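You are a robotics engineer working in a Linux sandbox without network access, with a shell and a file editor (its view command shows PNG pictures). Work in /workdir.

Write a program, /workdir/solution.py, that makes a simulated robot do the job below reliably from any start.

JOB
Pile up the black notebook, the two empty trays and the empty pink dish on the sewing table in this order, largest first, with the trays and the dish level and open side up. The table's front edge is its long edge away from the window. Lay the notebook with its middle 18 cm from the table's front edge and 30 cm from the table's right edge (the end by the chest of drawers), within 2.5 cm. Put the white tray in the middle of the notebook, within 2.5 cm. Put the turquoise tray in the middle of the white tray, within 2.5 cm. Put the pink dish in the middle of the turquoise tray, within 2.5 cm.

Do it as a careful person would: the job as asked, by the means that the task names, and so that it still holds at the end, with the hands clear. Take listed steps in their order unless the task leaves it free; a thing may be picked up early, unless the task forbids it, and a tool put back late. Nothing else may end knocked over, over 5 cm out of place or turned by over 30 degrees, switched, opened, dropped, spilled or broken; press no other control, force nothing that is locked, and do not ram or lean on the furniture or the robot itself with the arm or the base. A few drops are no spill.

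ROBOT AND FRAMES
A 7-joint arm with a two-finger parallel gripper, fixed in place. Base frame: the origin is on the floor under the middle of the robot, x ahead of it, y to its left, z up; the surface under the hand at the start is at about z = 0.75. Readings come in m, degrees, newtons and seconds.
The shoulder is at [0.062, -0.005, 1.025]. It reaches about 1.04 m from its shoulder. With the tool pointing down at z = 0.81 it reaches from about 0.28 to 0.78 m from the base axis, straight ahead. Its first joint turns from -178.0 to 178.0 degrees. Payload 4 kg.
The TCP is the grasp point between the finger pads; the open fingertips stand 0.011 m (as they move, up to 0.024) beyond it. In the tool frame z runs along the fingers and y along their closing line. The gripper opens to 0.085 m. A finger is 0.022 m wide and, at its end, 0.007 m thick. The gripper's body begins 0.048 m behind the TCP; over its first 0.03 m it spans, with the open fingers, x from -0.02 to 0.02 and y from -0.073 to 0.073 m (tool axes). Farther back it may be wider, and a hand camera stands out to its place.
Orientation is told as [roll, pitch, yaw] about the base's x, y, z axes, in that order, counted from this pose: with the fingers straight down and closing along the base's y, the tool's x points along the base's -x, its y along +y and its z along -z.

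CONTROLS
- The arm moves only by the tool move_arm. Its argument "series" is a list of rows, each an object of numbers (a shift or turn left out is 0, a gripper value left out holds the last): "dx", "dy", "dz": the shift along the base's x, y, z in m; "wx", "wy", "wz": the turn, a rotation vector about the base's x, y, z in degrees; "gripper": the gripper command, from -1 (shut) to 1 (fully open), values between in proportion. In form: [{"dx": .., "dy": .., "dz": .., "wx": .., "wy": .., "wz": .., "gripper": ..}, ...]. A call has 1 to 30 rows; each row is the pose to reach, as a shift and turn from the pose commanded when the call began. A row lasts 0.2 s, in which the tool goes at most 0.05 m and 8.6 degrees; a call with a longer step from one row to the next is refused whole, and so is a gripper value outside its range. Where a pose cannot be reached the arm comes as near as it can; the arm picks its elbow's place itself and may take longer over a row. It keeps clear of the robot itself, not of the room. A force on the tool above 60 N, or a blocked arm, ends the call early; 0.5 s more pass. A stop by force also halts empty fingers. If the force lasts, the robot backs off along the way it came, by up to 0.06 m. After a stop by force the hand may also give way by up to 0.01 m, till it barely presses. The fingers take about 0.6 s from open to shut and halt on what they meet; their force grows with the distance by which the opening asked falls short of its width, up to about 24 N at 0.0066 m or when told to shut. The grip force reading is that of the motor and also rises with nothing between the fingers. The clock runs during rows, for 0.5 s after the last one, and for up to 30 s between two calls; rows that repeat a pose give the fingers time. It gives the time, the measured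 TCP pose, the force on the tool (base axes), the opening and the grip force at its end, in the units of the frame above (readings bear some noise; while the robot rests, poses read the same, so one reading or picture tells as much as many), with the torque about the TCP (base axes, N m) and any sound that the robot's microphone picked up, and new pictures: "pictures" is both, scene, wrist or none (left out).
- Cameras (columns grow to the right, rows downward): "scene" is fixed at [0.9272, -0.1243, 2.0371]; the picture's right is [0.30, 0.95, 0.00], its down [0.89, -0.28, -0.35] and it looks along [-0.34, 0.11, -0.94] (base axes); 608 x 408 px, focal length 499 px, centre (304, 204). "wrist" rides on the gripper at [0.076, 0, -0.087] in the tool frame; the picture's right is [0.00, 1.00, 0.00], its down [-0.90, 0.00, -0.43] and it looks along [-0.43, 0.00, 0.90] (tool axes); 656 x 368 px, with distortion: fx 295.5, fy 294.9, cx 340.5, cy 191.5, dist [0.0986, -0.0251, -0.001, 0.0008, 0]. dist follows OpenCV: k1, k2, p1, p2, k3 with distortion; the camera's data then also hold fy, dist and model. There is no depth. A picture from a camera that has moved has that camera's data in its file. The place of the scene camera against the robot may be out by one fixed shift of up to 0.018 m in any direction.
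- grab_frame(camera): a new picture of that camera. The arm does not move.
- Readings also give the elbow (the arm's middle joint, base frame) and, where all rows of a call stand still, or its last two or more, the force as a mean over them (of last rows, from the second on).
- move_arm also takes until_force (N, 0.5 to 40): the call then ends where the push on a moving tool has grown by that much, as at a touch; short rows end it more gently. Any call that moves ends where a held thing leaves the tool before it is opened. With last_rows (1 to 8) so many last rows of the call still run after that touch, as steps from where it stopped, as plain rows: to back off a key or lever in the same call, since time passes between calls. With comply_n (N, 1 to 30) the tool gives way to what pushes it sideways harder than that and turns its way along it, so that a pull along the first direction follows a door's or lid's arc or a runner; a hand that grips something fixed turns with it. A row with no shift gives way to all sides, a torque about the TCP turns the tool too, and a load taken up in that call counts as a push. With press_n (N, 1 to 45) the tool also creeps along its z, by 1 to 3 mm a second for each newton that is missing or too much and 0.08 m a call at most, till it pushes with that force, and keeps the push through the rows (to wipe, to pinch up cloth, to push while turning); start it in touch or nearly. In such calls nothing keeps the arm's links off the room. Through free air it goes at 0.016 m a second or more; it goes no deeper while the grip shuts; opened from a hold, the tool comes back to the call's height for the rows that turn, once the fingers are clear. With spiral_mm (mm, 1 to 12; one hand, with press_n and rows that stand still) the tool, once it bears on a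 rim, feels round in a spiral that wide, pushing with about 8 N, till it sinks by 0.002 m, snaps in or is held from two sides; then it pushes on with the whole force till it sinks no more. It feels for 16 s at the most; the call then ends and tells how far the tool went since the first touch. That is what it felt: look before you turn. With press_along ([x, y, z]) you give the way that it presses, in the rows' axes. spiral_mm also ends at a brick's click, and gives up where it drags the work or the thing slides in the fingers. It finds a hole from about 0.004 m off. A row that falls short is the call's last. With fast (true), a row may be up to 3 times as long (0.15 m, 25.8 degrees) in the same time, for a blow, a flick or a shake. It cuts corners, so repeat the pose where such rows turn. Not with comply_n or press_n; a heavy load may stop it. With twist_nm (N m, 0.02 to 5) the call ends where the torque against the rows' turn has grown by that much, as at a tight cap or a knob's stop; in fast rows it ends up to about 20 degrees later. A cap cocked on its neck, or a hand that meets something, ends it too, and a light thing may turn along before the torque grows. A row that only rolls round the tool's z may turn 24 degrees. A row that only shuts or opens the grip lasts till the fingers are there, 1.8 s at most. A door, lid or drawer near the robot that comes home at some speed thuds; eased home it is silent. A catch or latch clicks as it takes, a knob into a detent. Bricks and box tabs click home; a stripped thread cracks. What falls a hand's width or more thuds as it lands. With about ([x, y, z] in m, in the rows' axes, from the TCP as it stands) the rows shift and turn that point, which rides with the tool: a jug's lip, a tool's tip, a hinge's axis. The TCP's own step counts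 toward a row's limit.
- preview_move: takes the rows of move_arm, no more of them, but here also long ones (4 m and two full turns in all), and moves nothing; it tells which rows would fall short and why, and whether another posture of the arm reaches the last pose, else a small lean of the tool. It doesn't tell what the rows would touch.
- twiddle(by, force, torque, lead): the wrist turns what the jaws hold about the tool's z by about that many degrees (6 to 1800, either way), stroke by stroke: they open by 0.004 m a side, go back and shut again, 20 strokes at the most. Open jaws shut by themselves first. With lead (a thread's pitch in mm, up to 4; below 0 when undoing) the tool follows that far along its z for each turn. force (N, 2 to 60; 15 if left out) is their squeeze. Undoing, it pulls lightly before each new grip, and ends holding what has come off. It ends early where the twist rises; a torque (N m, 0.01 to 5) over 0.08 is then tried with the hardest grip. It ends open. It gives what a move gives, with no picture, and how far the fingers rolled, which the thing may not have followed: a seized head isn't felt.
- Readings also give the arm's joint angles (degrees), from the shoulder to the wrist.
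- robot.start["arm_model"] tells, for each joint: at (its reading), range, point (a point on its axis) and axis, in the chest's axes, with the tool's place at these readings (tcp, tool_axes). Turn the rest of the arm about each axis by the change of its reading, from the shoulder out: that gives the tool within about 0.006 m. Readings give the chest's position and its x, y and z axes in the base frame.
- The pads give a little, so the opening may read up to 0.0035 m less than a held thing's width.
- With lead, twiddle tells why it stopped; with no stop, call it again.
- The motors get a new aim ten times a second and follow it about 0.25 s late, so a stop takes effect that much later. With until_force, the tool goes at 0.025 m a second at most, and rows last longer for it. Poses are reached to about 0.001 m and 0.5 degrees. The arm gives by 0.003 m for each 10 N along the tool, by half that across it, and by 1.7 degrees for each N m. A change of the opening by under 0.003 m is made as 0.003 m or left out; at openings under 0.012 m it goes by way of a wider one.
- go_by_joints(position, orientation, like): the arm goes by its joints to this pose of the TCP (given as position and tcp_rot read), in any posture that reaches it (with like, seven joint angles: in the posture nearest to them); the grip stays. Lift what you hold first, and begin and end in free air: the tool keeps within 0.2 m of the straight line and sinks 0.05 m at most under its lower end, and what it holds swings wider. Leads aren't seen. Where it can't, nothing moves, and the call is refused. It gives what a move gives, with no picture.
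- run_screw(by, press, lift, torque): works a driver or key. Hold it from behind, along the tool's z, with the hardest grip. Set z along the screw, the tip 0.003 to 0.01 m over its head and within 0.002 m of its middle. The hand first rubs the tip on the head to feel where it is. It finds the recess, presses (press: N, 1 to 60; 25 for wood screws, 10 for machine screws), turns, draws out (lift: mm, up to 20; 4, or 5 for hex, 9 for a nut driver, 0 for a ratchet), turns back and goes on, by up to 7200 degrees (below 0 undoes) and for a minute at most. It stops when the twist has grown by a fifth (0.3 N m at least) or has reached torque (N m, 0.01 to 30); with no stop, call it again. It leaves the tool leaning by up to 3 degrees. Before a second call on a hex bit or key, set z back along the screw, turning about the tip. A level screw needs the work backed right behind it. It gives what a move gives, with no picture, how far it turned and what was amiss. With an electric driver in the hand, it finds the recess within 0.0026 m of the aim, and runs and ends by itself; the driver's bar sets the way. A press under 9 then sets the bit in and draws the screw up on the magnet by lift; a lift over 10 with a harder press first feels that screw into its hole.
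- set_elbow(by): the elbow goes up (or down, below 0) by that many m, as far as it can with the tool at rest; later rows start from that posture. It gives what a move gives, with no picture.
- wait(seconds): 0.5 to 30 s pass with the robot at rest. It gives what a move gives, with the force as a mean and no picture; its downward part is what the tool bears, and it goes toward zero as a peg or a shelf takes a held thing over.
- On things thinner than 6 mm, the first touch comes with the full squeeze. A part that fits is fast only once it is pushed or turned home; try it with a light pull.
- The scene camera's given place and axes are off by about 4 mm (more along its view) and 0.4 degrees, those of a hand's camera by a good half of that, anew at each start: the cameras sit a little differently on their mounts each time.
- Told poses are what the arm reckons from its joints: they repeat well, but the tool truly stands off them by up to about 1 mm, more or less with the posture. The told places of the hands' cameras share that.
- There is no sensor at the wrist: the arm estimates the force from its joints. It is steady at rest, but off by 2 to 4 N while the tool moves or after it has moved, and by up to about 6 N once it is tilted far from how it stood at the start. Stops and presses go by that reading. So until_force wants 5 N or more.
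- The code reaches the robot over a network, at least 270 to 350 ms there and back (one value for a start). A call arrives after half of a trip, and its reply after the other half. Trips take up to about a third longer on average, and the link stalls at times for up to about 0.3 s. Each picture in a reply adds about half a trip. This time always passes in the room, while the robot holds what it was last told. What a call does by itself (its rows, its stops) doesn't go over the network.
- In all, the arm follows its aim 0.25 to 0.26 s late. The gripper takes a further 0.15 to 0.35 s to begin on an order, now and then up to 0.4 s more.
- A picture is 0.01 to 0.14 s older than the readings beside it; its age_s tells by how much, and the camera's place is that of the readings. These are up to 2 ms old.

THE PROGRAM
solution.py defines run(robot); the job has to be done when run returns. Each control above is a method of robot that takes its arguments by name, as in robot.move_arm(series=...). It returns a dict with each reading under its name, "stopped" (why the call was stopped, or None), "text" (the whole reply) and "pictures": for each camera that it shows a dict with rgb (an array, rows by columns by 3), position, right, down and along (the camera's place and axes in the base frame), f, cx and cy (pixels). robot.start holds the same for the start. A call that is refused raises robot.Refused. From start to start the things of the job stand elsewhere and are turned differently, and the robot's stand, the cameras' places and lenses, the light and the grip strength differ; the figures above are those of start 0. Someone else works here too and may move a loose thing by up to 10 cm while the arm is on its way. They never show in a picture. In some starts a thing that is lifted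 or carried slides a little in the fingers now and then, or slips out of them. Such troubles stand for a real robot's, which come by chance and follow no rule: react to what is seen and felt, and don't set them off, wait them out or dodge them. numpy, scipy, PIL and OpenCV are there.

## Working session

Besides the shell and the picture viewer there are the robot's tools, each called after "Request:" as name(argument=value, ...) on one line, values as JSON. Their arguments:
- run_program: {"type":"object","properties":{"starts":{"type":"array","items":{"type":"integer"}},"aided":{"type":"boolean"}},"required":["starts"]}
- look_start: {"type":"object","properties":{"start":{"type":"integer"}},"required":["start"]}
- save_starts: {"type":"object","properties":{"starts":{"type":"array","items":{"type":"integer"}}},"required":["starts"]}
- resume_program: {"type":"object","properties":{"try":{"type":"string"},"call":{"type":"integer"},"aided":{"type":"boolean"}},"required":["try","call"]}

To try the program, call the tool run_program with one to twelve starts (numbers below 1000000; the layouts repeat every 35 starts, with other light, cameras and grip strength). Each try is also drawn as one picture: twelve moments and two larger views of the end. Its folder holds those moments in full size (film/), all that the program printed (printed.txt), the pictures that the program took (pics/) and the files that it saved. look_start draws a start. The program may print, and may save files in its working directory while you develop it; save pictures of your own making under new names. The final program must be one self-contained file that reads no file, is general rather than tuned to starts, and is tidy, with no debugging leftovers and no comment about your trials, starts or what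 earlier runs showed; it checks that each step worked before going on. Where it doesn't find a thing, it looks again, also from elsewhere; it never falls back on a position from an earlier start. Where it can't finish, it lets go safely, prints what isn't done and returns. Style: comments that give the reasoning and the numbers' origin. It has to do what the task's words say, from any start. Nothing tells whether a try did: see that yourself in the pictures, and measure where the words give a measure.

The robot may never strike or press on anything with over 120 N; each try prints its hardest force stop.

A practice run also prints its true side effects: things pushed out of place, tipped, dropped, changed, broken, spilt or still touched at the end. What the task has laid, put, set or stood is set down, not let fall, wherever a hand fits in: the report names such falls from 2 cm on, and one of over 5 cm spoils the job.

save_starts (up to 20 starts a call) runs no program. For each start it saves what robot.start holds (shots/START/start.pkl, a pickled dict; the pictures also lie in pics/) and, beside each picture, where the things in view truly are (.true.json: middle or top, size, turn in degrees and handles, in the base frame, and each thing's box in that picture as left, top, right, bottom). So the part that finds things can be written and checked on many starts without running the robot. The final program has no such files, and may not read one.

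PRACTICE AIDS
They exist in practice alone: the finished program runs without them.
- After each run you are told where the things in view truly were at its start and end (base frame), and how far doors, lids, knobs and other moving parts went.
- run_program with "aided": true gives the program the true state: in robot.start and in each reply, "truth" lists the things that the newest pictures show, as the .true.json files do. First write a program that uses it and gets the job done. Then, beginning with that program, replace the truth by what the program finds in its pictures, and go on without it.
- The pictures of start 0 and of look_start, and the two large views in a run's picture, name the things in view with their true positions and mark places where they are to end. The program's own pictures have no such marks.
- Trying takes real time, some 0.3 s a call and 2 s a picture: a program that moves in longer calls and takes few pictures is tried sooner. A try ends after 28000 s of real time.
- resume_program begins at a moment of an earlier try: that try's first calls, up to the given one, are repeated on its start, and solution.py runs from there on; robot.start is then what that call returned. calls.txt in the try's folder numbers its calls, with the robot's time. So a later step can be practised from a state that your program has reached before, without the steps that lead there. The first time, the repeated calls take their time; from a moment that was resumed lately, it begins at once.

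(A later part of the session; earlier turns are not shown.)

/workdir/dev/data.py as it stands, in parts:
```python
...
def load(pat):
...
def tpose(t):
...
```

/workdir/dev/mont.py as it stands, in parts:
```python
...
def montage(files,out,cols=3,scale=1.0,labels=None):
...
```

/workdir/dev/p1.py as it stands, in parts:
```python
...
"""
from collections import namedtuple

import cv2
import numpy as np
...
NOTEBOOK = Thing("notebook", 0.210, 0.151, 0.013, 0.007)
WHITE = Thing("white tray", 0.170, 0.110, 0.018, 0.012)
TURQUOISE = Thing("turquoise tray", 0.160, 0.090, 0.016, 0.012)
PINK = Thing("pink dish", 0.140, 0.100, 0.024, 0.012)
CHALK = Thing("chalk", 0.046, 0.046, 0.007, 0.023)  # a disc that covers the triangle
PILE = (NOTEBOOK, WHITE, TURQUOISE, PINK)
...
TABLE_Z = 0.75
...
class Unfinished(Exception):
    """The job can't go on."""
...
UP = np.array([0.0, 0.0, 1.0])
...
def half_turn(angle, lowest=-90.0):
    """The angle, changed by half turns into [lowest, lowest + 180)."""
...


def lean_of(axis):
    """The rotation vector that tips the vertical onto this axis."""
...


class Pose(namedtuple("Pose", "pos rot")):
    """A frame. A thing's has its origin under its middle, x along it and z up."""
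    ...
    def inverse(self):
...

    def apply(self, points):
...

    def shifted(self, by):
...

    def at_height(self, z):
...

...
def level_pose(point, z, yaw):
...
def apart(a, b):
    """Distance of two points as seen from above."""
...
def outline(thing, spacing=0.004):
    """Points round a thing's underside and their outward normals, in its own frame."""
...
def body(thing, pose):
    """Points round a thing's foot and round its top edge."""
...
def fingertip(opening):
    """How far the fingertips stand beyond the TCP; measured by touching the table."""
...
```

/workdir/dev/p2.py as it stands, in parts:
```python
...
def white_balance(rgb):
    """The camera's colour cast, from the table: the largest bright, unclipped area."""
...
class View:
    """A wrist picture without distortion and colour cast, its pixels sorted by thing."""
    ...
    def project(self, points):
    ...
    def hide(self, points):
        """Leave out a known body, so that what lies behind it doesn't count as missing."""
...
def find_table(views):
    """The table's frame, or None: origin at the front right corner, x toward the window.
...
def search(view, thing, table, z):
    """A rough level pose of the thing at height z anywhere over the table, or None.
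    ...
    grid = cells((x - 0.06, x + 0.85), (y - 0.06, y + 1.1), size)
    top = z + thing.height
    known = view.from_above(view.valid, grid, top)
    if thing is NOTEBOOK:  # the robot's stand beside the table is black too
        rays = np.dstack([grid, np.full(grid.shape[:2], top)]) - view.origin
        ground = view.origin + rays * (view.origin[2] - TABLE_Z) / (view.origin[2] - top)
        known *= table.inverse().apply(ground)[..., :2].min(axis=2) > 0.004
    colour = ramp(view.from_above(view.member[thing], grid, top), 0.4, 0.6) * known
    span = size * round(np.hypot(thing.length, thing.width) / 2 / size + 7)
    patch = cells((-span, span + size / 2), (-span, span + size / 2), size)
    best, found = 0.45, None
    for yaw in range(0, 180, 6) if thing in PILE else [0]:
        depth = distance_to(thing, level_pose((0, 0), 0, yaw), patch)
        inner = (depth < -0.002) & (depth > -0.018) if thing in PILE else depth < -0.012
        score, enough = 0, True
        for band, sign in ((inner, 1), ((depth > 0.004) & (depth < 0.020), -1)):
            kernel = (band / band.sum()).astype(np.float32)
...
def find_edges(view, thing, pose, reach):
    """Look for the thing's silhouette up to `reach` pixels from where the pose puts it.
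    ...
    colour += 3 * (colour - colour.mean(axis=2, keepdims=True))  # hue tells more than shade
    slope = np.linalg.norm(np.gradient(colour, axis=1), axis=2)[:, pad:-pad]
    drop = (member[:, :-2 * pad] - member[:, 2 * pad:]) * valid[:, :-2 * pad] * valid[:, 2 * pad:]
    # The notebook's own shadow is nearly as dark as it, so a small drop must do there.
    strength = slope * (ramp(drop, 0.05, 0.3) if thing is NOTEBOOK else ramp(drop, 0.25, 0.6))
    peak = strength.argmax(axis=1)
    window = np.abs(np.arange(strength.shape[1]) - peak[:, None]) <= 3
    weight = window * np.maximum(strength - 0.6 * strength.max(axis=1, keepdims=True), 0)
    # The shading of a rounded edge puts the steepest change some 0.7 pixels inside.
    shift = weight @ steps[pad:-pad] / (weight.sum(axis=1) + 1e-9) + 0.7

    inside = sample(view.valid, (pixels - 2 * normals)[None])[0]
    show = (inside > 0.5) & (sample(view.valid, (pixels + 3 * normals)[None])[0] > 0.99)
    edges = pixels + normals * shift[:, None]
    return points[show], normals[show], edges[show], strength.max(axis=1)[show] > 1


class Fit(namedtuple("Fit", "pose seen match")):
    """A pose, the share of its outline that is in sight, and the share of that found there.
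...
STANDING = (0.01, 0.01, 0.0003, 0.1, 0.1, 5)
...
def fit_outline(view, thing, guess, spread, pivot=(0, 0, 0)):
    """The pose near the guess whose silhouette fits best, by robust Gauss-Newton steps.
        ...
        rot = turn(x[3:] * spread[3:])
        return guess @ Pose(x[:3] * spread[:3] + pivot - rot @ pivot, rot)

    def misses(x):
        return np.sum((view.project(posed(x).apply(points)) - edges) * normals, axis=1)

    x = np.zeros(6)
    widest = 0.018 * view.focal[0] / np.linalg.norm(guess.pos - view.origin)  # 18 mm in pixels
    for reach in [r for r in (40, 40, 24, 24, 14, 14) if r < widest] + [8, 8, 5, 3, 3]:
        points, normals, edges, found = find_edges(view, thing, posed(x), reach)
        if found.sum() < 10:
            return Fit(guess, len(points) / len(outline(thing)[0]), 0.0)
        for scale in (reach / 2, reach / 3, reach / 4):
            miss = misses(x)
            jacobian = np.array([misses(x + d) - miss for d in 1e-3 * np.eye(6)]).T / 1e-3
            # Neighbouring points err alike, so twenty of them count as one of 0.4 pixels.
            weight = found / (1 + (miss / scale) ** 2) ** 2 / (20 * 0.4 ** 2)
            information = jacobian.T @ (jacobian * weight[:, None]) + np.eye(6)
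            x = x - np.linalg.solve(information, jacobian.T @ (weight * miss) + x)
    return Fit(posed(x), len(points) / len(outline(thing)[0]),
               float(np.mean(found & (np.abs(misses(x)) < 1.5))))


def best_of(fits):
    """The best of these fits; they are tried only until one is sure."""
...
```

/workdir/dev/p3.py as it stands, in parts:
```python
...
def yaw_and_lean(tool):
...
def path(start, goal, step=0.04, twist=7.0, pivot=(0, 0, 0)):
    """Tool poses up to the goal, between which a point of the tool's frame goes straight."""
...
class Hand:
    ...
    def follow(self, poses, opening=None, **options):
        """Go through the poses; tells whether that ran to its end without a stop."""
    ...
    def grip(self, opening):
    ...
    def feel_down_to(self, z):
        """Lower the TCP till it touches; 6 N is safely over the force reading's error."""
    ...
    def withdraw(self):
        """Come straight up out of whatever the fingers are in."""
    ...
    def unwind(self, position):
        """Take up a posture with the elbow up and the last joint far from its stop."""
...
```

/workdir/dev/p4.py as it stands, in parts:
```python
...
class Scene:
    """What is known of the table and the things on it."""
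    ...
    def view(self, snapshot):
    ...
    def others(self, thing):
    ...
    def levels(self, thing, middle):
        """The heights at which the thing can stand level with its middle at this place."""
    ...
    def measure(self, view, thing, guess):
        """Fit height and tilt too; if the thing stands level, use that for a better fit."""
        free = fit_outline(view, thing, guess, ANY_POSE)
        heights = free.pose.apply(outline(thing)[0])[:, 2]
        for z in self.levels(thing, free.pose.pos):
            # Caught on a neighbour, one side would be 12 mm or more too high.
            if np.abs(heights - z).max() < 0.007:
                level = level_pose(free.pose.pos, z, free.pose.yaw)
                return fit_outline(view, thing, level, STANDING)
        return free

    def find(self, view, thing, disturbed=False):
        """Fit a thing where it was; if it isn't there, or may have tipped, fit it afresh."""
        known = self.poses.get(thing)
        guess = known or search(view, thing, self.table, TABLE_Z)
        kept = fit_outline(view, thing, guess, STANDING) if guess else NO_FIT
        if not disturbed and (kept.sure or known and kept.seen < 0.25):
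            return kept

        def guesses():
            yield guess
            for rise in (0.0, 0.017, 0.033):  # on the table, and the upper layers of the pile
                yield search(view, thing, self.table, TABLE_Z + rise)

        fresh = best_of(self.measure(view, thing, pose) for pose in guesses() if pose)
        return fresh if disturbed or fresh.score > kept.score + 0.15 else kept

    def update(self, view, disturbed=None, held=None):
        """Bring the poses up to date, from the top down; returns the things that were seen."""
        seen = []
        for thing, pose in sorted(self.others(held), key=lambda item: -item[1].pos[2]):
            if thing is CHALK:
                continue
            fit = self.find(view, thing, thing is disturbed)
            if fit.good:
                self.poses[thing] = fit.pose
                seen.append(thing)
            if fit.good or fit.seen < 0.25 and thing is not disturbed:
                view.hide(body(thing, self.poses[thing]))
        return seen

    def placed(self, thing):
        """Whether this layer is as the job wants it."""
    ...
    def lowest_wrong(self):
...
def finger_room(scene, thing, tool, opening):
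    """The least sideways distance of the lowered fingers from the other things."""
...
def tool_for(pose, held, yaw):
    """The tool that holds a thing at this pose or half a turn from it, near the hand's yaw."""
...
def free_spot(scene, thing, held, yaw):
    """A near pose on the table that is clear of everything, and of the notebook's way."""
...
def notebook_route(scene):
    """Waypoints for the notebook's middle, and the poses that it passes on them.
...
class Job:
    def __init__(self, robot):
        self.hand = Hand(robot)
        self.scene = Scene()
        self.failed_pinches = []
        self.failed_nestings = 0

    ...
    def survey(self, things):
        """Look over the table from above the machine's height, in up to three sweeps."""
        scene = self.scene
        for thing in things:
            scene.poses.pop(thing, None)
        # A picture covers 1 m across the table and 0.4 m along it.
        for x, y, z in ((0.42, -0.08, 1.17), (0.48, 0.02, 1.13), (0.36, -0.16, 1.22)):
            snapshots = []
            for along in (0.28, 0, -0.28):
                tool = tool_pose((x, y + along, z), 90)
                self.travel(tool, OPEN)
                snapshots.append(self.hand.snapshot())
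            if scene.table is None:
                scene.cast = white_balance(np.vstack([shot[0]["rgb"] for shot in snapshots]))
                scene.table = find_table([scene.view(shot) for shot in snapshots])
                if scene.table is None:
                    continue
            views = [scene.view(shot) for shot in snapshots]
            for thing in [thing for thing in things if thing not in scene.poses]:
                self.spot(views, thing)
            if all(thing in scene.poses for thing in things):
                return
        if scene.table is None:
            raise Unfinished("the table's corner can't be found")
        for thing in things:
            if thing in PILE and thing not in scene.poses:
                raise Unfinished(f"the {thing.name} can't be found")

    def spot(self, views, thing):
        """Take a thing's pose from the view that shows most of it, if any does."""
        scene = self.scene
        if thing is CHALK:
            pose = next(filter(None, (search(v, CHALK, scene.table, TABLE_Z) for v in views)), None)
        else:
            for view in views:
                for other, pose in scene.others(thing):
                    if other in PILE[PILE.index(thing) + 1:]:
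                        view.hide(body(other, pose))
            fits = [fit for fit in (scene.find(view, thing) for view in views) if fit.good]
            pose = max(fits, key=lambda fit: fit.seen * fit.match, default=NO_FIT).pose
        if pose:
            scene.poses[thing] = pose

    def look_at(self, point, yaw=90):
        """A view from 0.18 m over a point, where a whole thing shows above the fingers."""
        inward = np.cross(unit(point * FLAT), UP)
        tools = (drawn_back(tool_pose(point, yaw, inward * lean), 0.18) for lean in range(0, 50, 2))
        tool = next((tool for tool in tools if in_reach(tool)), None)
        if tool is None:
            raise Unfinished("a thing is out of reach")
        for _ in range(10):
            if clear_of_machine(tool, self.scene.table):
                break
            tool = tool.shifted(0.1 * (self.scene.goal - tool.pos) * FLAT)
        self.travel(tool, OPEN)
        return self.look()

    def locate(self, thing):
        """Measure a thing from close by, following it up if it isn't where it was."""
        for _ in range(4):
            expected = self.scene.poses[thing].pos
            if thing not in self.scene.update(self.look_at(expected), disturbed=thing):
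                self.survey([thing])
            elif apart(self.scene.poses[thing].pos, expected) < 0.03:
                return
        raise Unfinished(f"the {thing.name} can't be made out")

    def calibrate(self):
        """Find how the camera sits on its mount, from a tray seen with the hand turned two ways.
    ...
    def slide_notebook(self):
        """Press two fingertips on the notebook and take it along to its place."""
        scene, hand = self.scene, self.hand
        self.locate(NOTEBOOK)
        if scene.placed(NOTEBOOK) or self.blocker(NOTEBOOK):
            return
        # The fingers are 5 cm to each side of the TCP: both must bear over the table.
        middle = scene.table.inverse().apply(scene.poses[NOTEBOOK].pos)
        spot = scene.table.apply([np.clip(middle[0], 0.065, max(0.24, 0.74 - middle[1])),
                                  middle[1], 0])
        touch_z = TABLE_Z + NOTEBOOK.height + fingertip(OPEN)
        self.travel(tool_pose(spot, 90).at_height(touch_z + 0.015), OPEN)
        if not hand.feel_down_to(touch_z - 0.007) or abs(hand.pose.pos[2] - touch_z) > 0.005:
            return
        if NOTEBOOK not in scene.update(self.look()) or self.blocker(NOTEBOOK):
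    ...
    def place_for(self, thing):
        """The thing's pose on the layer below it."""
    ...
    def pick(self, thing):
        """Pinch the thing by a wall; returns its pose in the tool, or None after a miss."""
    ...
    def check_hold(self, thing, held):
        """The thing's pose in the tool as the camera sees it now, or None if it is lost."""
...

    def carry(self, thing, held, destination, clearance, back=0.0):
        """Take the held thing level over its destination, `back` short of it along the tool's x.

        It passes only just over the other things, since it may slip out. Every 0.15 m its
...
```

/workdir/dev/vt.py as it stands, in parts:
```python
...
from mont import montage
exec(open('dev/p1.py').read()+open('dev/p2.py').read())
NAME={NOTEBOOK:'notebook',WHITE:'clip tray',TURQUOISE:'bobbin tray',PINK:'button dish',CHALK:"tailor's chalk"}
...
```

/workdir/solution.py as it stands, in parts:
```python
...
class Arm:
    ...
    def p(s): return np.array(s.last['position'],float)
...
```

```bash
cd /workdir; python3 - <<'E'
s=open('dev/p4.py').read()
a=s.index('    def carry(')
s=s[:a]+'''    def carry(self, thing, held, spot, clearance, offset, tolerance):
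        """Bring the held thing level over a spot (None: the pile), offset in the tool's axes.

        It passes only just over the other things, since it may slip out. Its seat in the
        fingers and the pile are measured anew after each leg. Returns that seat, or None.
        """
        scene, hand = self.scene, self.hand
        corrections = 0
        for _ in range(16):
            z = max(body(*other)[:, 2].max() for other in scene.others(thing)) + clearance
            pose = (spot or self.place_for(thing)).at_height(z)
            tool = tool_for(pose, held, yaw_and_lean(hand.pose)[0]) @ Pose(offset, np.eye(3))
            error = (body(thing, tool @ held) - body(thing, hand.pose @ held)) * [1, 1, 0.4]
            error = np.linalg.norm(error, axis=1).max()
            corrections += error < 0.01
            if error < tolerance or corrections > 3:
                return held
            lift = z - body(thing, hand.pose @ held)[:, 2].min()
            if lift > 0.006:
                poses = path(hand.pose, hand.pose.shifted(UP * lift), 0.01)
            else:  # gently, at 0.125 m and 25 degrees a second
                poses = path(hand.pose, tool, 0.025, 5.0, held.pos)[:7]
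            if not hand.follow(poses) and hand.pinching:
                raise Unfinished(f"the arm was stopped while it carried the {thing.name}")
            scene.poses[thing] = hand.pose @ held
            held = self.check_hold(thing, held)
            if held is None:
                return None
        raise Unfinished(f"the {thing.name} can't be brought to its place")

    def deliver(self, thing, held, aside):
        """Carry the held thing to the pile or aside and lower it; False if it slips out."""
        scene, hand = self.scene, self.hand
        spot = None
        if not aside:
            # From 2 cm short of the pile the camera sees its far end past the held thing.
            held = self.carry(thing, held, None, 0.010, np.array([-0.02, 0, 0]), 0.008)
            aside = not all(map(scene.placed, PILE[:PILE.index(thing)])) or self.blocker(thing)
        if held and aside:
            spot = free_spot(scene, thing, held, yaw_and_lean(hand.pose)[0])
            held = self.carry(thing, held, spot, 0.010, np.zeros(3), 0.008)
        if held is None:
            return False
        # Nested, the turquoise tray has 2 mm to spare at each end and 7 mm at each side.
        # It goes 4 mm toward the far side, which leaves room for the outer finger.
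        nesting = thing is TURQUOISE and spot is None
        offset = nesting * np.array([0, np.copysign(0.004, held.pos[1]), 0])
        for _ in range(3):
            held = self.carry(thing, held, spot, 0.004, offset, 0.001 if nesting else 0.004)
            if held is None:
                return False
            hand.feel_down_to(hand.pose.pos[2] - (hand.pose @ held).pos[2] + TABLE_Z - 0.005)
            held = self.check_hold(thing, held)
            if held is None:
                return False
            # Caught on a rim, a corner would be 14 mm too high.
            highest = scene.poses[thing].apply(outline(thing)[0])[:, 2].max()
            if highest < (spot or self.place_for(thing)).pos[2] + 0.008:
                break
        return True

    def move(self, thing, aside=False):
        """Take a tray to its place in the pile or out of the way, and see how it ended up."""
        scene = self.scene
        held = self.pick(thing)
        if held is None:
            return
        delivered = self.deliver(thing, held, aside)
        if not delivered:
            print(f"The {thing.name} slipped out of the fingers.")
            pose = scene.poses[thing]
            scene.poses[thing] = level_pose(pose.pos, scene.levels(thing, pose.pos)[0], pose.yaw)
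        self.hand.grip(0.012)  # any wider, and the outer finger would shove the tray below
        self.locate(thing)
        if delivered and not aside and thing is TURQUOISE and not scene.placed(thing):
            self.failed_nestings += 1

    def pile_up(self):
        scene = self.scene
        self.hand.unwind((0.42, -0.08, 1.17))
        self.survey(PILE + (CHALK,))
        self.calibrate()
        for _ in range(40):
            # The job is done when one picture shows all four, each as it should be.
            thing = scene.lowest_wrong() or next((t for t in PILE if t not in self.seen), None)
            if thing is None:
                return
            self.locate(thing)
            if scene.lowest_wrong() is not thing:
                continue
            blocker = self.blocker(thing)
            if blocker:
                self.locate(blocker)
                self.move(blocker, aside=True)
            elif thing is NOTEBOOK:
                self.slide_notebook()
            else:
                self.move(thing)
        raise Unfinished("too many attempts have failed")

    def let_go(self):
        """Set down whatever is held where it is, and take the hand clear."""
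        if self.hand.pinching:
            self.hand.feel_down_to(TABLE_Z + fingertip(0))
            self.hand.grip(0.012)
        self.hand.withdraw()


def run(robot):
    job = Job(robot)
    try:
        job.pile_up()
        print("The pile is done.")
    except (Unfinished, robot.Refused) as trouble:
        wrong = job.scene.lowest_wrong()
        left = ", ".join(t.name for t in PILE[PILE.index(wrong):]) if wrong else "the last check"
        print(f"Stopped, because {trouble}. Not done: {left}.")
        with suppress(Unfinished, robot.Refused):
            job.let_go()
'''
s=s.replace('''        self.locate(NOTEBOOK)
        if scene.placed(NOTEBOOK) or self.blocker(NOTEBOOK):
            return
''','')
s=s.replace('''            if thing not in self.scene.update(self.look_at(expected), disturbed=thing):
''','''            self.seen = self.scene.update(self.look_at(expected), disturbed=thing)
            if thing not in self.seen:
''')
s=s.replace('''        self.failed_pinches = []
''','''        self.seen = []  # the things that the last close look showed
        self.failed_pinches = []
''')
open('dev/p4.py','w').write(s)
s=open('dev/p1.py').read()
s=s.replace('from collections import namedtuple\n','from collections import namedtuple\nfrom contextlib import suppress\n')
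open('dev/p1.py','w').write(s)
E
cat > dev/wrap.py <<'E'


# ---- development logging ----
import pickle, traceback, time, functools
NAME={NOTEBOOK:'notebook',WHITE:'clip tray',TURQUOISE:'bobbin tray',PINK:'button dish',CHALK:"tailor's chalk"}
LOG=open('log.txt','w'); TRUTH={}; SHOTS=[]; JOB=[]
def log(*a): print(*a,file=LOG,flush=True)
def r3(v,k=1000): return '['+' '.join('%.1f'%(x*k) for x in np.ravel(v))+']'
def fp(th,p):
    s='%s %s y%.1f t%.1f'%(th.name[:2],r3(p.pos),p.yaw,p.tilt)
    t=TRUTH.get(NAME[th])
    if t: s+=' ERR%s y%.1f t%.0f'%(r3(p.apply([0,0,th.height/2])-t['centre']),half_turn(p.yaw-t['yaw']-90*(t['size'][0]<t['size'][1])),t['tilt'])
    return s
class Spy:
    def __init__(s,r): s.r=r; s.start=r.start; s.Refused=r.Refused; s.n=0
    def move_arm(s,**k):
        s.n+=1; o=s.r.move_arm(**k)
        opt={a:b for a,b in k.items() if a!='series'}
        if o['stopped'] or opt: log('   #%d t%.0f'%(s.n,o['t']),len(k['series']),opt,r3(o['position']),r3(o['tcp_rot'],1),'F',r3(o['wrist_force'],1),'w%.1f'%(o['gripper_width']*1000),(o['stopped'] or '')[:60])
        return o
    def go_by_joints(s,**k): s.n+=1; o=s.r.go_by_joints(**k); log('joints',o['joint angles']); return o
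    def grab_frame(s,**k):
        s.n+=1; o=s.r.grab_frame(**k)
        for t in o.get('truth',[]):
            if t['name'] in TRUTH and 'centre' in t and t['name'] in NAME.values() and apart(t['centre'],TRUTH[t['name']]['centre'])>0.004 and not JOB[0].hand.pinching: log('   TRUE MOVE',t['name'],TRUTH[t['name']]['centre'],t['centre'])
            TRUTH[t['name']]=t
        j=JOB[0]; SHOTS.append(dict(n=s.n,p=j.hand.pose.pos,R=j.hand.pose.rot,w=j.hand.opening,cast=j.scene.cast,e=j.scene.camera_error,table=j.scene.table and tuple(j.scene.table),poses={t.name:tuple(p) for t,p in j.scene.poses.items()},truth=dict(TRUTH),cam={a:b for a,b in o['pictures']['wrist'].items() if a!='rgb'}))
        pickle.dump(SHOTS,open('shots.pkl','wb'))
        y,l=yaw_and_lean(j.hand.pose)
        log(' pic #%d t%.0f'%(s.n,o['t']),r3(j.hand.pose.pos),'yaw %.0f'%y,r3(l,1),'w%.1f'%(j.hand.opening*1000))
        return o
def traced(cls,name,after=None):
    f=getattr(cls,name)
    def g(self,*a,**k):
        if after is None: log(name.upper(),*[x.name for x in a if isinstance(x,Thing)],k or '')
        o=f(self,*a,**k)
        if after: after(self,o,*a,**k)
        return o
    setattr(cls,name,g)
for n in ('survey','locate','slide_notebook','move','pick','deliver','carry'): traced(Job,n)
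def _find(self,o,view,thing,disturbed=False):
    if o.seen>0.15 or disturbed: log('     %s%s s%.2f m%.2f'%('*' if disturbed else '',fp(thing,o.pose) if o.pose else thing.name+' none',o.seen,o.match))
traced(Scene,'find',_find)
traced(Job,'calibrate',lambda s,o: log('CAMERA',r3(s.scene.camera_error),'table',r3(s.scene.table.pos),round(s.scene.table.yaw,2),'chalk',s.scene.poses.get(CHALK) and r3(s.scene.poses[CHALK].pos)))
traced(Job,'check_hold',lambda s,o,th,h: log('     HELD',fp(th,s.scene.poses[th]),'in tool',r3(o.pos),r3(lean_of(-o.rot[:,2]),1)) if o else log('     LOST'))
_cg=choose_grasp
def choose_grasp(scene,thing,failed):
    g=_cg(scene,thing,failed); t=scene.poses[thing]@g.tool; y,l=yaw_and_lean(t)
    log('   grasp',r3(g.tool.pos),'yaw %.0f'%y,r3(l,1),g.opening,'room %.1f'%(1000*finger_room(scene,thing,t,g.opening))); return g
_init=Job.__init__
def _i(self,r): _init(self,r); JOB[:]=[self]
Job.__init__=_i
_run=run
def run(robot):
    t0=time.process_time()
    try: _run(Spy(robot))
    except Exception: log(traceback.format_exc()); print(traceback.format_exc()[-600:])
    log('cpu',time.process_time()-t0)
E
cat > dev/build.sh <<'E'
#!/bin/sh
cd /workdir
cat dev/p1.py dev/p2.py dev/p3.py dev/p4.py > dev/final.py
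if [ "$1" = final ]; then cp dev/final.py solution.py; else cat dev/final.py dev/wrap.py $2 > solution.py; fi
python3 -m py_compile solution.py && rm -rf __pycache__ && wc -l solution.py
E
chmod +x dev/build.sh; dev/build.sh dev; python3 -m pyflakes dev/final.py 2>&1 | head
python3 - <<'E'
import sys,time; sys.path.insert(0,'dev')
from data import load,tpose
exec(open('dev/final.py').read())
NAME={NOTEBOOK:'notebook',WHITE:'clip tray',TURQUOISE:'bobbin tray',PINK:'button dish',CHALK:"tailor's chalk"}
np.set_printoptions(precision=3,suppress=True,linewidth=200)
for s in (0,6,12,13):
    D=load(f'runs/006_start{s}/*.pkl')
    class R: start={}
    j=Job(R); sc=j.scene; t0=time.time()
    shots=[(d['pic'],Pose(d['p'],d['R']),d['w']) for d in D[:3]]
    sc.cast=white_balance(np.vstack([x[0]['rgb'] for x in shots])); sc.table=find_table([sc.view(x) for x in shots])
    V=[sc.view(x) for x in shots]
    for th in PILE+(CHALK,): j.spot(V,th)
    print(s,time.time()-t0,sc.table.pos,[(th.name[:2],(p.pos-tpose(D[5]['truth'][NAME[th]])[1]).round(3).tolist()) for th,p in sc.poses.items()])
    t0=time.time(); print(' route',[sc.table.inverse().apply(p)[:2] for p in notebook_route(sc)[0]],j.blocker(NOTEBOOK),time.time()-t0)
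    for th in PILE[1:]:
        t0=time.time(); g=choose_grasp(sc,th,[]); t=sc.poses[th]@g.tool; print('  ',th.name,g.tool.pos,yaw_and_lean(t),g.opening,g.held.pos,round(time.time()-t0,2))
    t0=time.time(); p=free_spot(sc,PINK,g.held,180); print('  spot',sc.table.inverse().apply(p.pos),p.yaw,time.time()-t0)
E
```

```text
1164 solution.py
python3.13: No module named pyflakes
0 12.086390256881714 [ 0.283 -0.313  0.75 ] [('no', [0.003, -0.006, 0.011]), ('wh', [0.009, -0.002, -0.0]), ('tu', [0.003, -0.0, 0.0]), ('pi', [0.001, -0.0, 0.0]), ('ch', [-0.002, -0.007, 0.0])]
 route [array([0.12 , 0.493]), array([0.12, 0.3 ]), array([0.18, 0.3 ])] None 0.03772568702697754
   white tray [0.    0.054 0.03 ] (89.94471705724393, array([ 0.001, -1.987,  0.   ])) 0.02 [ 0.    -0.053  0.03 ] 0.01
   turquoise tray [ 0.    -0.043  0.03 ] (89.90961926191275, array([ 0.004, -0.003,  0.   ])) 0.02 [0.    0.043 0.03 ] 0.01
   pink dish [0.    0.049 0.03 ] (179.67566822292773, array([-0.003,  0.001,  0.   ])) 0.02 [0.    0.049 0.03 ] 0.01
  spot [0.13 0.09 0.  ] 0.1472910420398731 0.7632384300231934
6 13.885193109512329 [ 0.333 -0.359  0.75 ] [('no', [0.002, -0.005, 0.001]), ('wh', [-0.005, 0.0, 0.003]), ('tu', [0.002, 0.001, -0.0]), ('pi', [-0.001, 0.002, -0.0]), ('ch', [-0.006, 0.005, 0.0])]
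 route [array([0.12 , 0.694]), array([0.12, 0.3 ]), array([0.18, 0.3 ])] None 0.05796623229980469
   white tray [0.    0.056 0.031] (88.5206110160276, array([-2.321, -9.781,  0.   ])) 0.02 [ 0.    -0.053  0.031] 0.01
   turquoise tray [0.    0.043 0.03 ] (90.21138776017948, array([-0.002,  0.005,  0.   ])) 0.02 [ 0.    -0.043  0.03 ] 0.01
   pink dish [0.    0.049 0.03 ] (179.92098960976168, array([-0.002,  0.001,  0.   ])) 0.02 [0.    0.049 0.03 ] 0.01
  spot [0.1  0.09 0.  ] 0.11509178283861717 0.7471439838409424
12 12.680997133255005 [ 0.231 -0.257  0.75 ] [('no', [0.003, -0.005, 0.013]), ('wh', [0.006, 0.003, 0.0]), ('tu', [0.004, 0.001, 0.0]), ('pi', [0.002, 0.004, 0.0]), ('ch', [-0.004, -0.005, 0.0])]
 route [array([0.12 , 0.623]), array([0.12, 0.3 ]), array([0.18, 0.3 ])] None 0.06589508056640625
   white tray [0.084 0.    0.03 ] (179.96537215833908, array([ 0.003,  0.003, -0.   ])) 0.02 [0.    0.084 0.03 ] 0.01
   turquoise tray [0.    0.043 0.03 ] (90.08864706166692, array([ 0.003,  0.001, -0.   ])) 0.02 [ 0.    -0.043  0.03 ] 0.01
   pink dish [0.    0.049 0.03 ] (180.07781487788193, array([ 0.005, -0.   ,  0.   ])) 0.02 [0.    0.049 0.03 ] 0.01
  spot [0.25 0.09 0.  ] 0.11587032872892696 0.9876840114593506
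13 11.062029361724854 [ 0.333 -0.313  0.75 ] [('no', [0.001, -0.013, 0.007]), ('wh', [0.001, -0.003, -0.0]), ('tu', [0.001, -0.003, -0.0]), ('pi', [-0.0, -0.003, -0.0]), ('ch', [-0.006, -0.007, 0.0])]
 route [array([0.12 , 0.665]), array([0.12, 0.3 ]), array([0.18, 0.3 ])] None 0.06287765502929688
   white tray [0.    0.059 0.032] (89.91047751132737, array([ -0.022, -13.998,   0.   ])) 0.02 [ 0.    -0.053  0.032] 0.02
   turquoise tray [0.    0.043 0.03 ] (90.41070046244543, array([-0.003,  0.005,  0.   ])) 0.02 [ 0.    -0.043  0.03 ] 0.01
   pink dish [0.    0.049 0.03 ] (180.06230741138168, array([ 0.001, -0.001,  0.   ])) 0.02 [0.    0.049 0.03 ] 0.01
  spot [0.13 0.12 0.  ] 0.13706487121427785 0.7307255268096924
```

```bash
cd /workdir; python3 - <<'E'
s=open('dev/p2.py').read()
s=s.replace('''    span = size * round(np.hypot''','''    if colour.sum() * size ** 2 < 0.03 * thing.length * thing.width:
        return None
    span = size * round(np.hypot''')
open('dev/p2.py','w').write(s)
s=open('dev/p4.py').read()
s=s.replace('''            # Caught on a neighbour, one side would be 12 mm or more too high.
            if np.abs(heights - z).max() < 0.007:''','''            # Caught on a neighbour, one side of a tray would be 12 mm or more too high.
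            if thing is NOTEBOOK or np.abs(heights - z).max() < 0.007:''')
a=s.index('    def find(self'); b=s.index('    def update(')
s=s[:a]+'''    def discover(self, view, thing, guess=None):
        """Fit a thing afresh: near a guess, then on the table and at the pile's heights."""
        rises = (0.0,) if thing is NOTEBOOK else (0.0, 0.017, 0.033)
        guesses = chain([guess], (search(view, thing, self.table, TABLE_Z + r) for r in rises))
        return best_of(self.measure(view, thing, pose) for pose in guesses if pose)

    def follow(self, view, thing):
        """Fit a thing where it was, or afresh if that place is in sight and it isn't there."""
        kept = fit_outline(view, thing, self.poses[thing], STANDING)
        if kept.sure or kept.seen < 0.25:
            return kept
        fresh = self.discover(view, thing, self.poses[thing])
        return fresh if fresh.score > kept.score + 0.15 else kept

    def spot(self, views, thing):
        """Take a missing thing's pose from the distant view that shows most of it."""
        for other, pose in self.others(thing):
            if thing in PILE and other in PILE[PILE.index(thing) + 1:]:
                for view in views:
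                    view.hide(body(other, pose))
        rough = [(view, search(view, thing, self.table, TABLE_Z)) for view in views]
        if thing is CHALK:  # it only has to be kept clear of
            fits = [Fit(pose, 1.0, 1.0) for _, pose in rough if pose]
        else:
            fits = [fit_outline(view, thing, pose, STANDING) for view, pose in rough if pose]
            if not any(fit.good for fit in fits):
                fits = [self.discover(view, thing) for view in views]
        fits = [fit for fit in fits if fit.good]
        if fits:
            self.poses[thing] = max(fits, key=lambda fit: fit.seen * fit.match).pose

'''+s[b:]
s=s.replace("fit = self.find(view, thing, thing is disturbed)","fit = self.discover(view, thing, pose) if thing is disturbed else self.follow(view, thing)")
a=s.index('    def spot(self, views, thing):\n        """Take a thing'); b=s.index('    def look_at(')
s=s[:a]+s[b:]
s=s.replace("self.spot(views, thing)","scene.spot(views, thing)")
open('dev/p4.py','w').write(s)
s=open('dev/p1.py').read()
s=s.replace('from contextlib import suppress\n','from contextlib import suppress\nfrom itertools import chain\n')
open('dev/p1.py','w').write(s)
s=open('dev/wrap.py').read()
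s=s.replace('''traced(Scene,'find',_find)''','''traced(Scene,'follow',_find)
traced(Scene,'discover',lambda s,o,v,t,g=None:_find(s,o,v,t,True))''')
open('dev/wrap.py','w').write(s)
E
dev/build.sh dev
python3 - <<'E'
import sys,time; sys.path.insert(0,'dev')
from data import load,tpose
exec(open('dev/final.py').read())
NAME={NOTEBOOK:'notebook',WHITE:'clip tray',TURQUOISE:'bobbin tray',PINK:'button dish',CHALK:"tailor's chalk"}
np.set_printoptions(precision=3,suppress=True,linewidth=200)
for s in (0,1,6,12,13,29):
    D=load(f'runs/006_start{s}/*.pkl')
    class R: start={}
    j=Job(R); sc=j.scene; t0=time.time()
    shots=[(d['pic'],Pose(d['p'],d['R']),d['w']) for d in D[:3]]
    sc.cast=white_balance(np.vstack([x[0]['rgb'] for x in shots])); sc.table=find_table([sc.view(x) for x in shots])
    V=[sc.view(x) for x in shots]
    for th in PILE+(CHALK,): sc.spot(V,th)
    print(s,round(time.time()-t0,1),sc.table.pos,[(th.name[:2],(p.pos-tpose(D[5]['truth'][NAME[th]])[1]).round(3).tolist()) for th,p in sc.poses.items()])
E
```

```text
1168 solution.py
0 5.5 [ 0.283 -0.313  0.75 ] [('no', [0.004, -0.005, 0.001]), ('wh', [0.009, -0.002, -0.0]), ('tu', [0.003, -0.0, 0.0]), ('pi', [0.001, -0.0, 0.0]), ('ch', [-0.002, -0.007, 0.0])]
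1 5.6 [ 0.333 -0.309  0.75 ] [('no', [-0.043, -0.005, 0.001]), ('wh', [0.005, 0.003, -0.0]), ('tu', [0.005, 0.005, -0.0]), ('pi', [0.001, 0.003, 0.0]), ('ch', [-0.002, -0.003, 0.0])]
6 5.4 [ 0.333 -0.359  0.75 ] [('no', [0.002, -0.005, 0.001]), ('wh', [-0.0, 0.002, -0.0]), ('tu', [0.002, 0.001, -0.0]), ('pi', [-0.001, 0.002, -0.0]), ('ch', [-0.006, 0.005, 0.0])]
12 4.8 [ 0.231 -0.257  0.75 ] [('no', [0.004, 0.001, 0.001]), ('wh', [0.006, 0.003, 0.0]), ('tu', [0.004, 0.001, 0.0]), ('pi', [0.002, 0.004, 0.0]), ('ch', [-0.004, -0.005, 0.0])]
13 5.3 [ 0.333 -0.313  0.75 ] [('no', [0.001, -0.007, 0.001]), ('wh', [0.001, -0.003, -0.0]), ('tu', [0.001, -0.003, -0.0]), ('pi', [-0.0, -0.003, -0.0]), ('ch', [-0.006, -0.007, 0.0])]
29 5.5 [ 0.281 -0.26   0.75 ] [('no', [0.002, -0.01, 0.001]), ('wh', [0.0, -0.005, 0.0]), ('tu', [0.002, -0.004, -0.0]), ('pi', [-0.001, -0.001, 0.0]), ('ch', [-0.008, -0.012, 0.0])]
```

Request:
run_program(starts=[12], aided=true)

```text
start 12: the program ran to its end; ended at 9 s after 4 calls; force stops 0; side effects: none; picture: runs/007_start12/film.png
truly, at the start (base frame, m): notebook middle [0.35, 0.372, 0.756], turned -90.0 degrees; front of the sewing table top [0.355, 0.6, 0.75], turned -90.0 degrees; clip tray middle [0.753, -0.027, 0.759], turned -90.0 degrees; bobbin tray middle [0.633, -0.087, 0.758], turned -90.0 degrees; clip tray top [0.753, -0.027, 0.753], turned -90.0 degrees; button dish middle [0.471, -0.16, 0.762], turned -90.0 degrees
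truly, at the end (base frame, m): notebook middle [0.35, 0.372, 0.756], turned -90.0 degrees; front of the sewing table top [0.355, 0.6, 0.75], turned -90.0 degrees; clip tray middle [0.753, -0.027, 0.759], turned -90.0 degrees; bobbin tray middle [0.633, -0.087, 0.758], turned -90.0 degrees; clip tray top [0.753, -0.027, 0.753], turned -90.0 degrees; button dish middle [0.471, -0.16, 0.762], turned -90.0 degrees; bobbin winder switch middle [0.681, 0.319, 1.047], slid to 0.0 (shut 0.0, open 0.007); stitch dial middle [0.633, 0.339, 0.984], turned to 0.0 degrees (shut 0.0, open 120.0); bobbin winder spindle middle [0.692, 0.318, 1.05], turned to 0.0 degrees (shut 0.0, open 360.0); handwheel middle [0.7, 0.257, 0.984], turned to 0.0 degrees (shut 0.0, open 360.0); stitch length dial middle [0.615, 0.339, 0.9], turned to 60.0 degrees (shut 0.0, open 120.0); spool of thread middle [0.718, 0.388, 1.066], turned -90.0 degrees; speed slider middle [0.653, 0.506, 1.004], slid to 0.0 (shut 0.0, open 0.042); tailor's chalk middle [0.531, 0.18, 0.753], turned -90.0 degrees; power switch middle [0.65, 0.266, 0.796], turned to 24.0 degrees (shut 0.0, open 24.0)
truly, parts that move: bobbin winder switch slides from 0 (shut) to 7 (open) mm: 0 at the start, 0 to 0 on the way, 0 at the end; stitch dial turns from 0 (shut) to 120 (open) degrees: 0 at the start, 0 to 0 on the way, 0 at the end; bobbin winder spindle turns from 0 (shut) to 360 (open) degrees: 0 at the start, 0 to 0 on the way, 0 at the end; handwheel turns from 0 (shut) to 360 (open) degrees: 0 at the start, 0 to 0 on the way, 0 at the end; stitch length dial turns from 0 (shut) to 120 (open) degrees: 60 at the start, 60 to 60 on the way, 60 at the end; speed slider slides from 0 (shut) to 42 (open) mm: 0 at the start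, 0 to 0 on the way, 0 at the end; power switch turns from 0 (shut) to 24 (open) degrees: 24 at the start, 24 to 24 on the way, 24 at the end
^^^^^^^^^^^^^^^^^
  File "solution.py", line 1145, in g
    o=f(self,*a,**k)
  File "solution.py", line 841, in survey
    snapshots.append(self.hand.snapshot())
                     ~~~~~~~~~~~~~~~~~~^^
  File "solution.py", line 562, in snapshot
    return self.robot.grab_frame(camera="wrist")["pictures"]["wrist"], self.pose, self.opening
           ~~~~~~~~~~~~~~~~~~~~~^^^^^^^^^^^^^^^^
  File "solution.py", line 1139, in grab_frame
    log(' pic #%d t%.0f'%(s.n,o['t']),r3(j.hand.pose.pos),'yaw %.0f'%y,r3(l,1),'w%.1f'%(j.hand.opening*1000))
                              ~^^^^^
KeyError: 't'
```

```bash
cd /workdir; sed -i "s/log(' pic #%d t%.0f'%(s.n,o\['t'\])/log(' pic #%d t%.0f'%(s.n,j.hand.reading['t'])/" dev/wrap.py; dev/build.sh dev; wc -l dev/p?.py; grep -c '^$' dev/final.py
python3 - <<'E'
import sys; sys.path.insert(0,'dev')
from data import load
for s in (0,1,6,12,13,29):
    D=load(f'runs/006_start{s}/*.pkl')
    print(s,[(d['tag'],d['truth']['notebook']['centre'][:2],d['truth']['notebook']['yaw']) for d in D[:6]][::1] if s==1 else '')
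E
grep -h MOVED runs/006*/printed.txt
```

```text
1168 solution.py
  146 dev/p1.py
  298 dev/p2.py
  120 dev/p3.py
  545 dev/p4.py
    9 dev/pm.py
 1118 total
183
0 
1 [('sC', [0.52, 0.313], -90.0), ('sB', [0.52, 0.313], -90.0), ('sA', [0.52, 0.313], -90.0), ('nb95', [0.52, 0.313], -90.0), ('nb86', [0.52, 0.313], -90.0), ('nb80', [0.52, 0.313], -90.0)]
6 
12 
13 
29 
```

Request:
run_program(starts=[12], aided=true)

```text
start 12: the program ran to its end; ended at 12 s after 6 calls; force stops 0; side effects: none; picture: runs/008_start12/film.png
truly, at the start (base frame, m): notebook middle [0.35, 0.372, 0.756], turned -90.0 degrees; front of the sewing table top [0.355, 0.6, 0.75], turned -90.0 degrees; clip tray middle [0.753, -0.027, 0.759], turned -90.0 degrees; bobbin tray middle [0.633, -0.087, 0.758], turned -90.0 degrees; clip tray top [0.753, -0.027, 0.753], turned -90.0 degrees; button dish middle [0.471, -0.16, 0.762], turned -90.0 degrees
truly, at the end (base frame, m): notebook middle [0.35, 0.372, 0.756], turned -90.0 degrees; front of the sewing table top [0.355, 0.6, 0.75], turned -90.0 degrees; clip tray middle [0.753, -0.027, 0.759], turned -90.0 degrees; bobbin tray middle [0.633, -0.087, 0.758], turned -90.0 degrees; clip tray top [0.753, -0.027, 0.753], turned -90.0 degrees; button dish middle [0.471, -0.16, 0.762], turned -90.0 degrees
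truly, parts that move: bobbin winder switch slides from 0 (shut) to 7 (open) mm: 0 at the start, 0 to 0 on the way, 0 at the end; stitch dial turns from 0 (shut) to 120 (open) degrees: 0 at the start, 0 to 0 on the way, 0 at the end; bobbin winder spindle turns from 0 (shut) to 360 (open) degrees: 0 at the start, 0 to 0 on the way, 0 at the end; handwheel turns from 0 (shut) to 360 (open) degrees: 0 at the start, 0 to 0 on the way, 0 at the end; stitch length dial turns from 0 (shut) to 120 (open) degrees: 60 at the start, 60 to 60 on the way, 60 at the end; speed slider slides from 0 (shut) to 42 (open) mm: 0 at the start, 0 to 0 on the way, 0 at the end; power switch turns from 0 (shut) to 24 (open) degrees: 24 at the start, 24 to 24 on the way, 24 at the end
solution.py", line 562, in snapshot
    return self.robot.grab_frame(camera="wrist")["pictures"]["wrist"], self.pose, self.opening
           ~~~~~~~~~~~~~~~~~~~~~^^^^^^^^^^^^^^^^
  File "solution.py", line 1134, in grab_frame
    if t['name'] in TRUTH and 'centre' in t and t['name'] in NAME.values() and apart(t['centre'],TRUTH[t['name']]['centre'])>0.004 and not JOB[0].hand.pinching: log('   TRUE MOVE',t['name'],TRUTH[t['name']]['centre'],t['centre'])
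                                                                                                 ~~~~~~~~~~~~~~~~^^^^^^^^^^
KeyError: 'centre'
```

```bash
cd /workdir; sed -i "s/for t in o.get('truth',\[\]):/for t in [t for t in o.get('truth',[]) if 'centre' in t]:/" dev/wrap.py; dev/build.sh dev
cat > dev/vt.py <<'E'
import sys,time,pickle,glob; sys.path.insert(0,'dev')
from data import load,tpose
from mont import montage
exec(''.join(open(f'dev/p{i}.py').read() for i in (1,2,3,4)))
NAME={NOTEBOOK:'notebook',WHITE:'clip tray',TURQUOISE:'bobbin tray',PINK:'button dish',CHALK:"tailor's chalk"}
BYNAME={t.name:t for t in NAME}
def true(d,th):
    R,t=tpose(d['truth'][NAME[th]]); return Pose(t,R)
def mk(d,cast,e=np.zeros(3)): return View(d['pic'],Pose(d['p'],d['R']),d['w'],cast,e)
def draw(v,fits={},member=None):
    im=np.clip(v.rgb[...,::-1],0,255).astype('u1').copy()
    if member is not None: im=(im*0.5+v.member[member][...,None]*[0,127,0]).astype('u1')
    cs,_=cv2.findContours(v.valid.astype('u1'),cv2.RETR_LIST,cv2.CHAIN_APPROX_NONE); cv2.drawContours(im,cs,-1,(0,255,255),1)
    for th,p in fits.items():
        if th is CHALK: continue
        pts,n,e,f=find_edges(v,th,p,3)
        for q,ee,ff in zip(v.project(p.apply(pts)),e,f):
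            cv2.circle(im,tuple(int(round(a*8)) for a in q),10,(0,200,0) if ff and np.linalg.norm(q-ee)<1.5 else (0,0,255),-1,cv2.LINE_AA,3)
    return im
def err(p,q): return np.r_[(p.pos-q.pos)*1000,half_turn(p.yaw-q.yaw),p.tilt]
def shots(run):
    S=pickle.load(open(f'runs/{run}/shots.pkl','rb'))
    for d in S:
        f=glob.glob(f"runs/{run}/pics/{d['n']:03d}_wrist.png")[0]
        d['pic']=dict(d['cam'],rgb=cv2.imread(f)[...,::-1].copy())
    return S
def scene_of(d,S=None):
    sc=Scene(); sc.cast=d['cast']; sc.camera_error=d['e']; sc.table=d['table'] and Pose(*d['table'])
    if S and sc.cast is None: sc.cast=S[-1]['cast']; sc.table=S[-1]['table'] and Pose(*S[-1]['table'])
    sc.poses={BYNAME[k]:Pose(*p) for k,p in d['poses'].items()}
    return sc,sc.view((d['pic'],Pose(d['p'],d['R']),d['w']))
np.set_printoptions(precision=1,suppress=True,linewidth=200)
E
python3 - <<'E'
exec(open('dev/vt.py').read())
D=load('runs/006_start1/*.pkl'); sc=Scene()
shots=[(d['pic'],Pose(d['p'],d['R']),d['w']) for d in D[:3]]
sc.cast=white_balance(np.vstack([x[0]['rgb'] for x in shots])); sc.table=find_table([sc.view(x) for x in shots])
ims=[]
for x in shots[:2]:
    v=sc.view(x); g=search(v,NOTEBOOK,sc.table,.75); f=fit_outline(v,NOTEBOOK,g,STANDING) if g else None
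    print(g and err(g,true(D[0],NOTEBOOK)),f and (err(f.pose,true(D[0],NOTEBOOK)),f[1:]))
    ims+=[draw(v,{NOTEBOOK:f.pose} if f else {}),draw(v,{},NOTEBOOK)]
montage(ims,'dev/m1.png',2)
E
```

```text
1168 solution.py
[ 0.7 -2.   0.5  0.   0. ] (array([ 1.3, -2.5,  0.5,  0.2,  0. ]), (1.0, 0.5056179775280899))
[ 0.7 -6.   0.5  0.   0. ] (array([ 0.1, -2.1,  0.5, -0.2,  0. ]), (1.0, 0.5))
```

View /workdir/dev/m1.png

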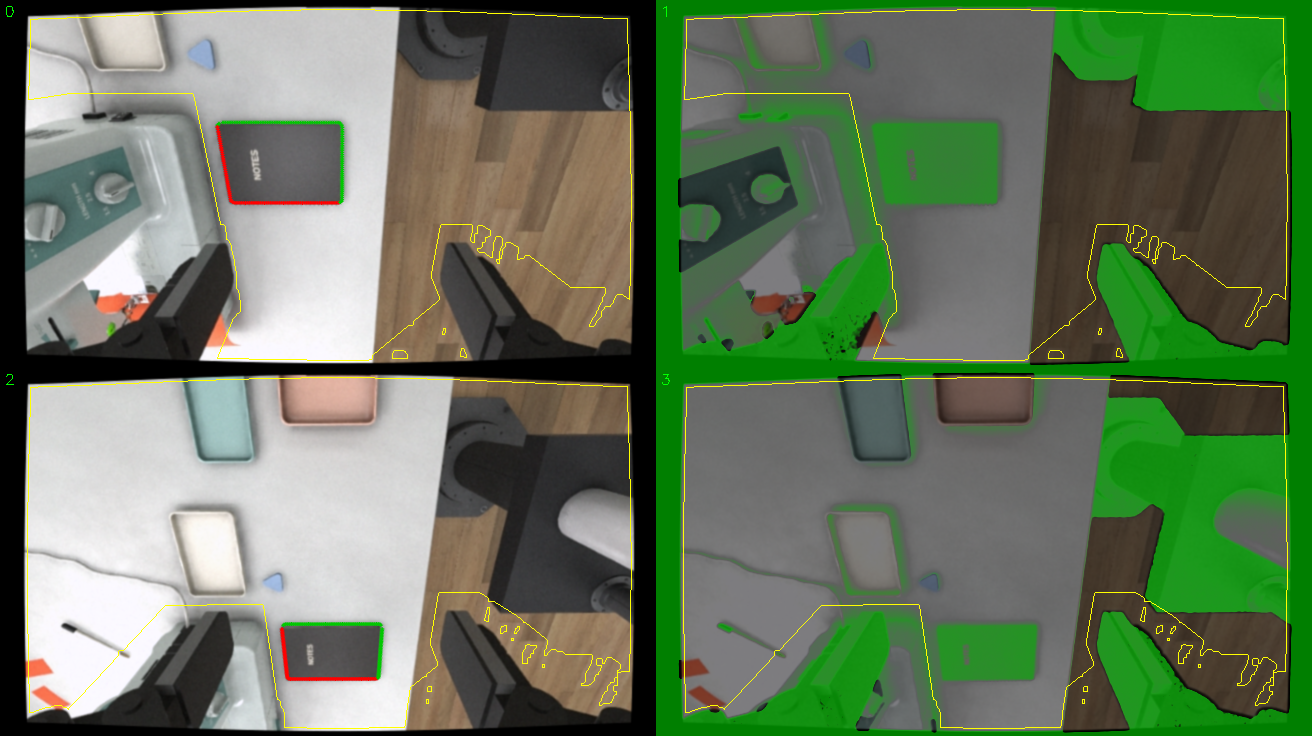

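```bash
cd /workdir; python3 - <<'E'
s=open('dev/p2.py').read()
s=s.replace('''    # The shading of a rounded edge puts the steepest change some 0.7 pixels inside.
    shift = weight @ steps[pad:-pad] / (weight.sum(axis=1) + 1e-9) + 0.7
''','''    shift = weight @ steps[pad:-pad] / (weight.sum(axis=1) + 1e-9)
    if thing is not NOTEBOOK:  # a rounded edge's shading puts the steepest change inside
        shift += 0.7
''')
s=s.replace("[8, 8, 5, 3, 3]","[8, 8, 5, 4, 4]").replace("np.abs(misses(x)) < 1.5","np.abs(misses(x)) < 2.5")
open('dev/p2.py','w').write(s)
E
dev/build.sh dev
python3 - <<'E'
exec(open('dev/vt.py').read())
for s in (0,1,6,12,13,29):
    D=load(f'runs/006_start{s}/*.pkl'); sc=Scene()
    shots=[(d['pic'],Pose(d['p'],d['R']),d['w']) for d in D[:3]]
    sc.cast=white_balance(np.vstack([x[0]['rgb'] for x in shots])); sc.table=find_table([sc.view(x) for x in shots])
    V=[sc.view(x) for x in shots]
    for th in PILE+(CHALK,): sc.spot(V,th)
    print(s,[(th.name[:2],((p.pos-true(D[5],th).pos)*1000).round().tolist()) for th,p in sc.poses.items()])
E
```

```text
1169 solution.py
0 [('no', [3.0, -6.0, 1.0]), ('wh', [9.0, -3.0, -0.0]), ('tu', [3.0, -0.0, 0.0]), ('pi', [1.0, -0.0, 0.0]), ('ch', [-2.0, -7.0, 0.0])]
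1 [('no', [3.0, -1.0, 1.0]), ('wh', [5.0, 3.0, -0.0]), ('tu', [5.0, 5.0, -0.0]), ('pi', [1.0, 3.0, 0.0]), ('ch', [-2.0, -3.0, 0.0])]
6 [('no', [1.0, -2.0, 0.0]), ('wh', [-0.0, 2.0, -0.0]), ('tu', [2.0, 1.0, -0.0]), ('pi', [-1.0, 2.0, -0.0]), ('ch', [-6.0, 5.0, 0.0])]
12 [('no', [1.0, 0.0, 1.0]), ('wh', [6.0, 2.0, 0.0]), ('tu', [4.0, 1.0, 0.0]), ('pi', [2.0, 4.0, 0.0]), ('ch', [-4.0, -5.0, 0.0])]
13 [('no', [1.0, -6.0, 1.0]), ('wh', [1.0, -3.0, -0.0]), ('tu', [1.0, -3.0, -0.0]), ('pi', [-0.0, -3.0, -0.0]), ('ch', [-6.0, -7.0, 0.0])]
29 [('no', [2.0, -8.0, 1.0]), ('wh', [0.0, -5.0, 0.0]), ('tu', [2.0, -4.0, -0.0]), ('pi', [-2.0, -4.0, -0.0]), ('ch', [-8.0, -12.0, 0.0])]
```

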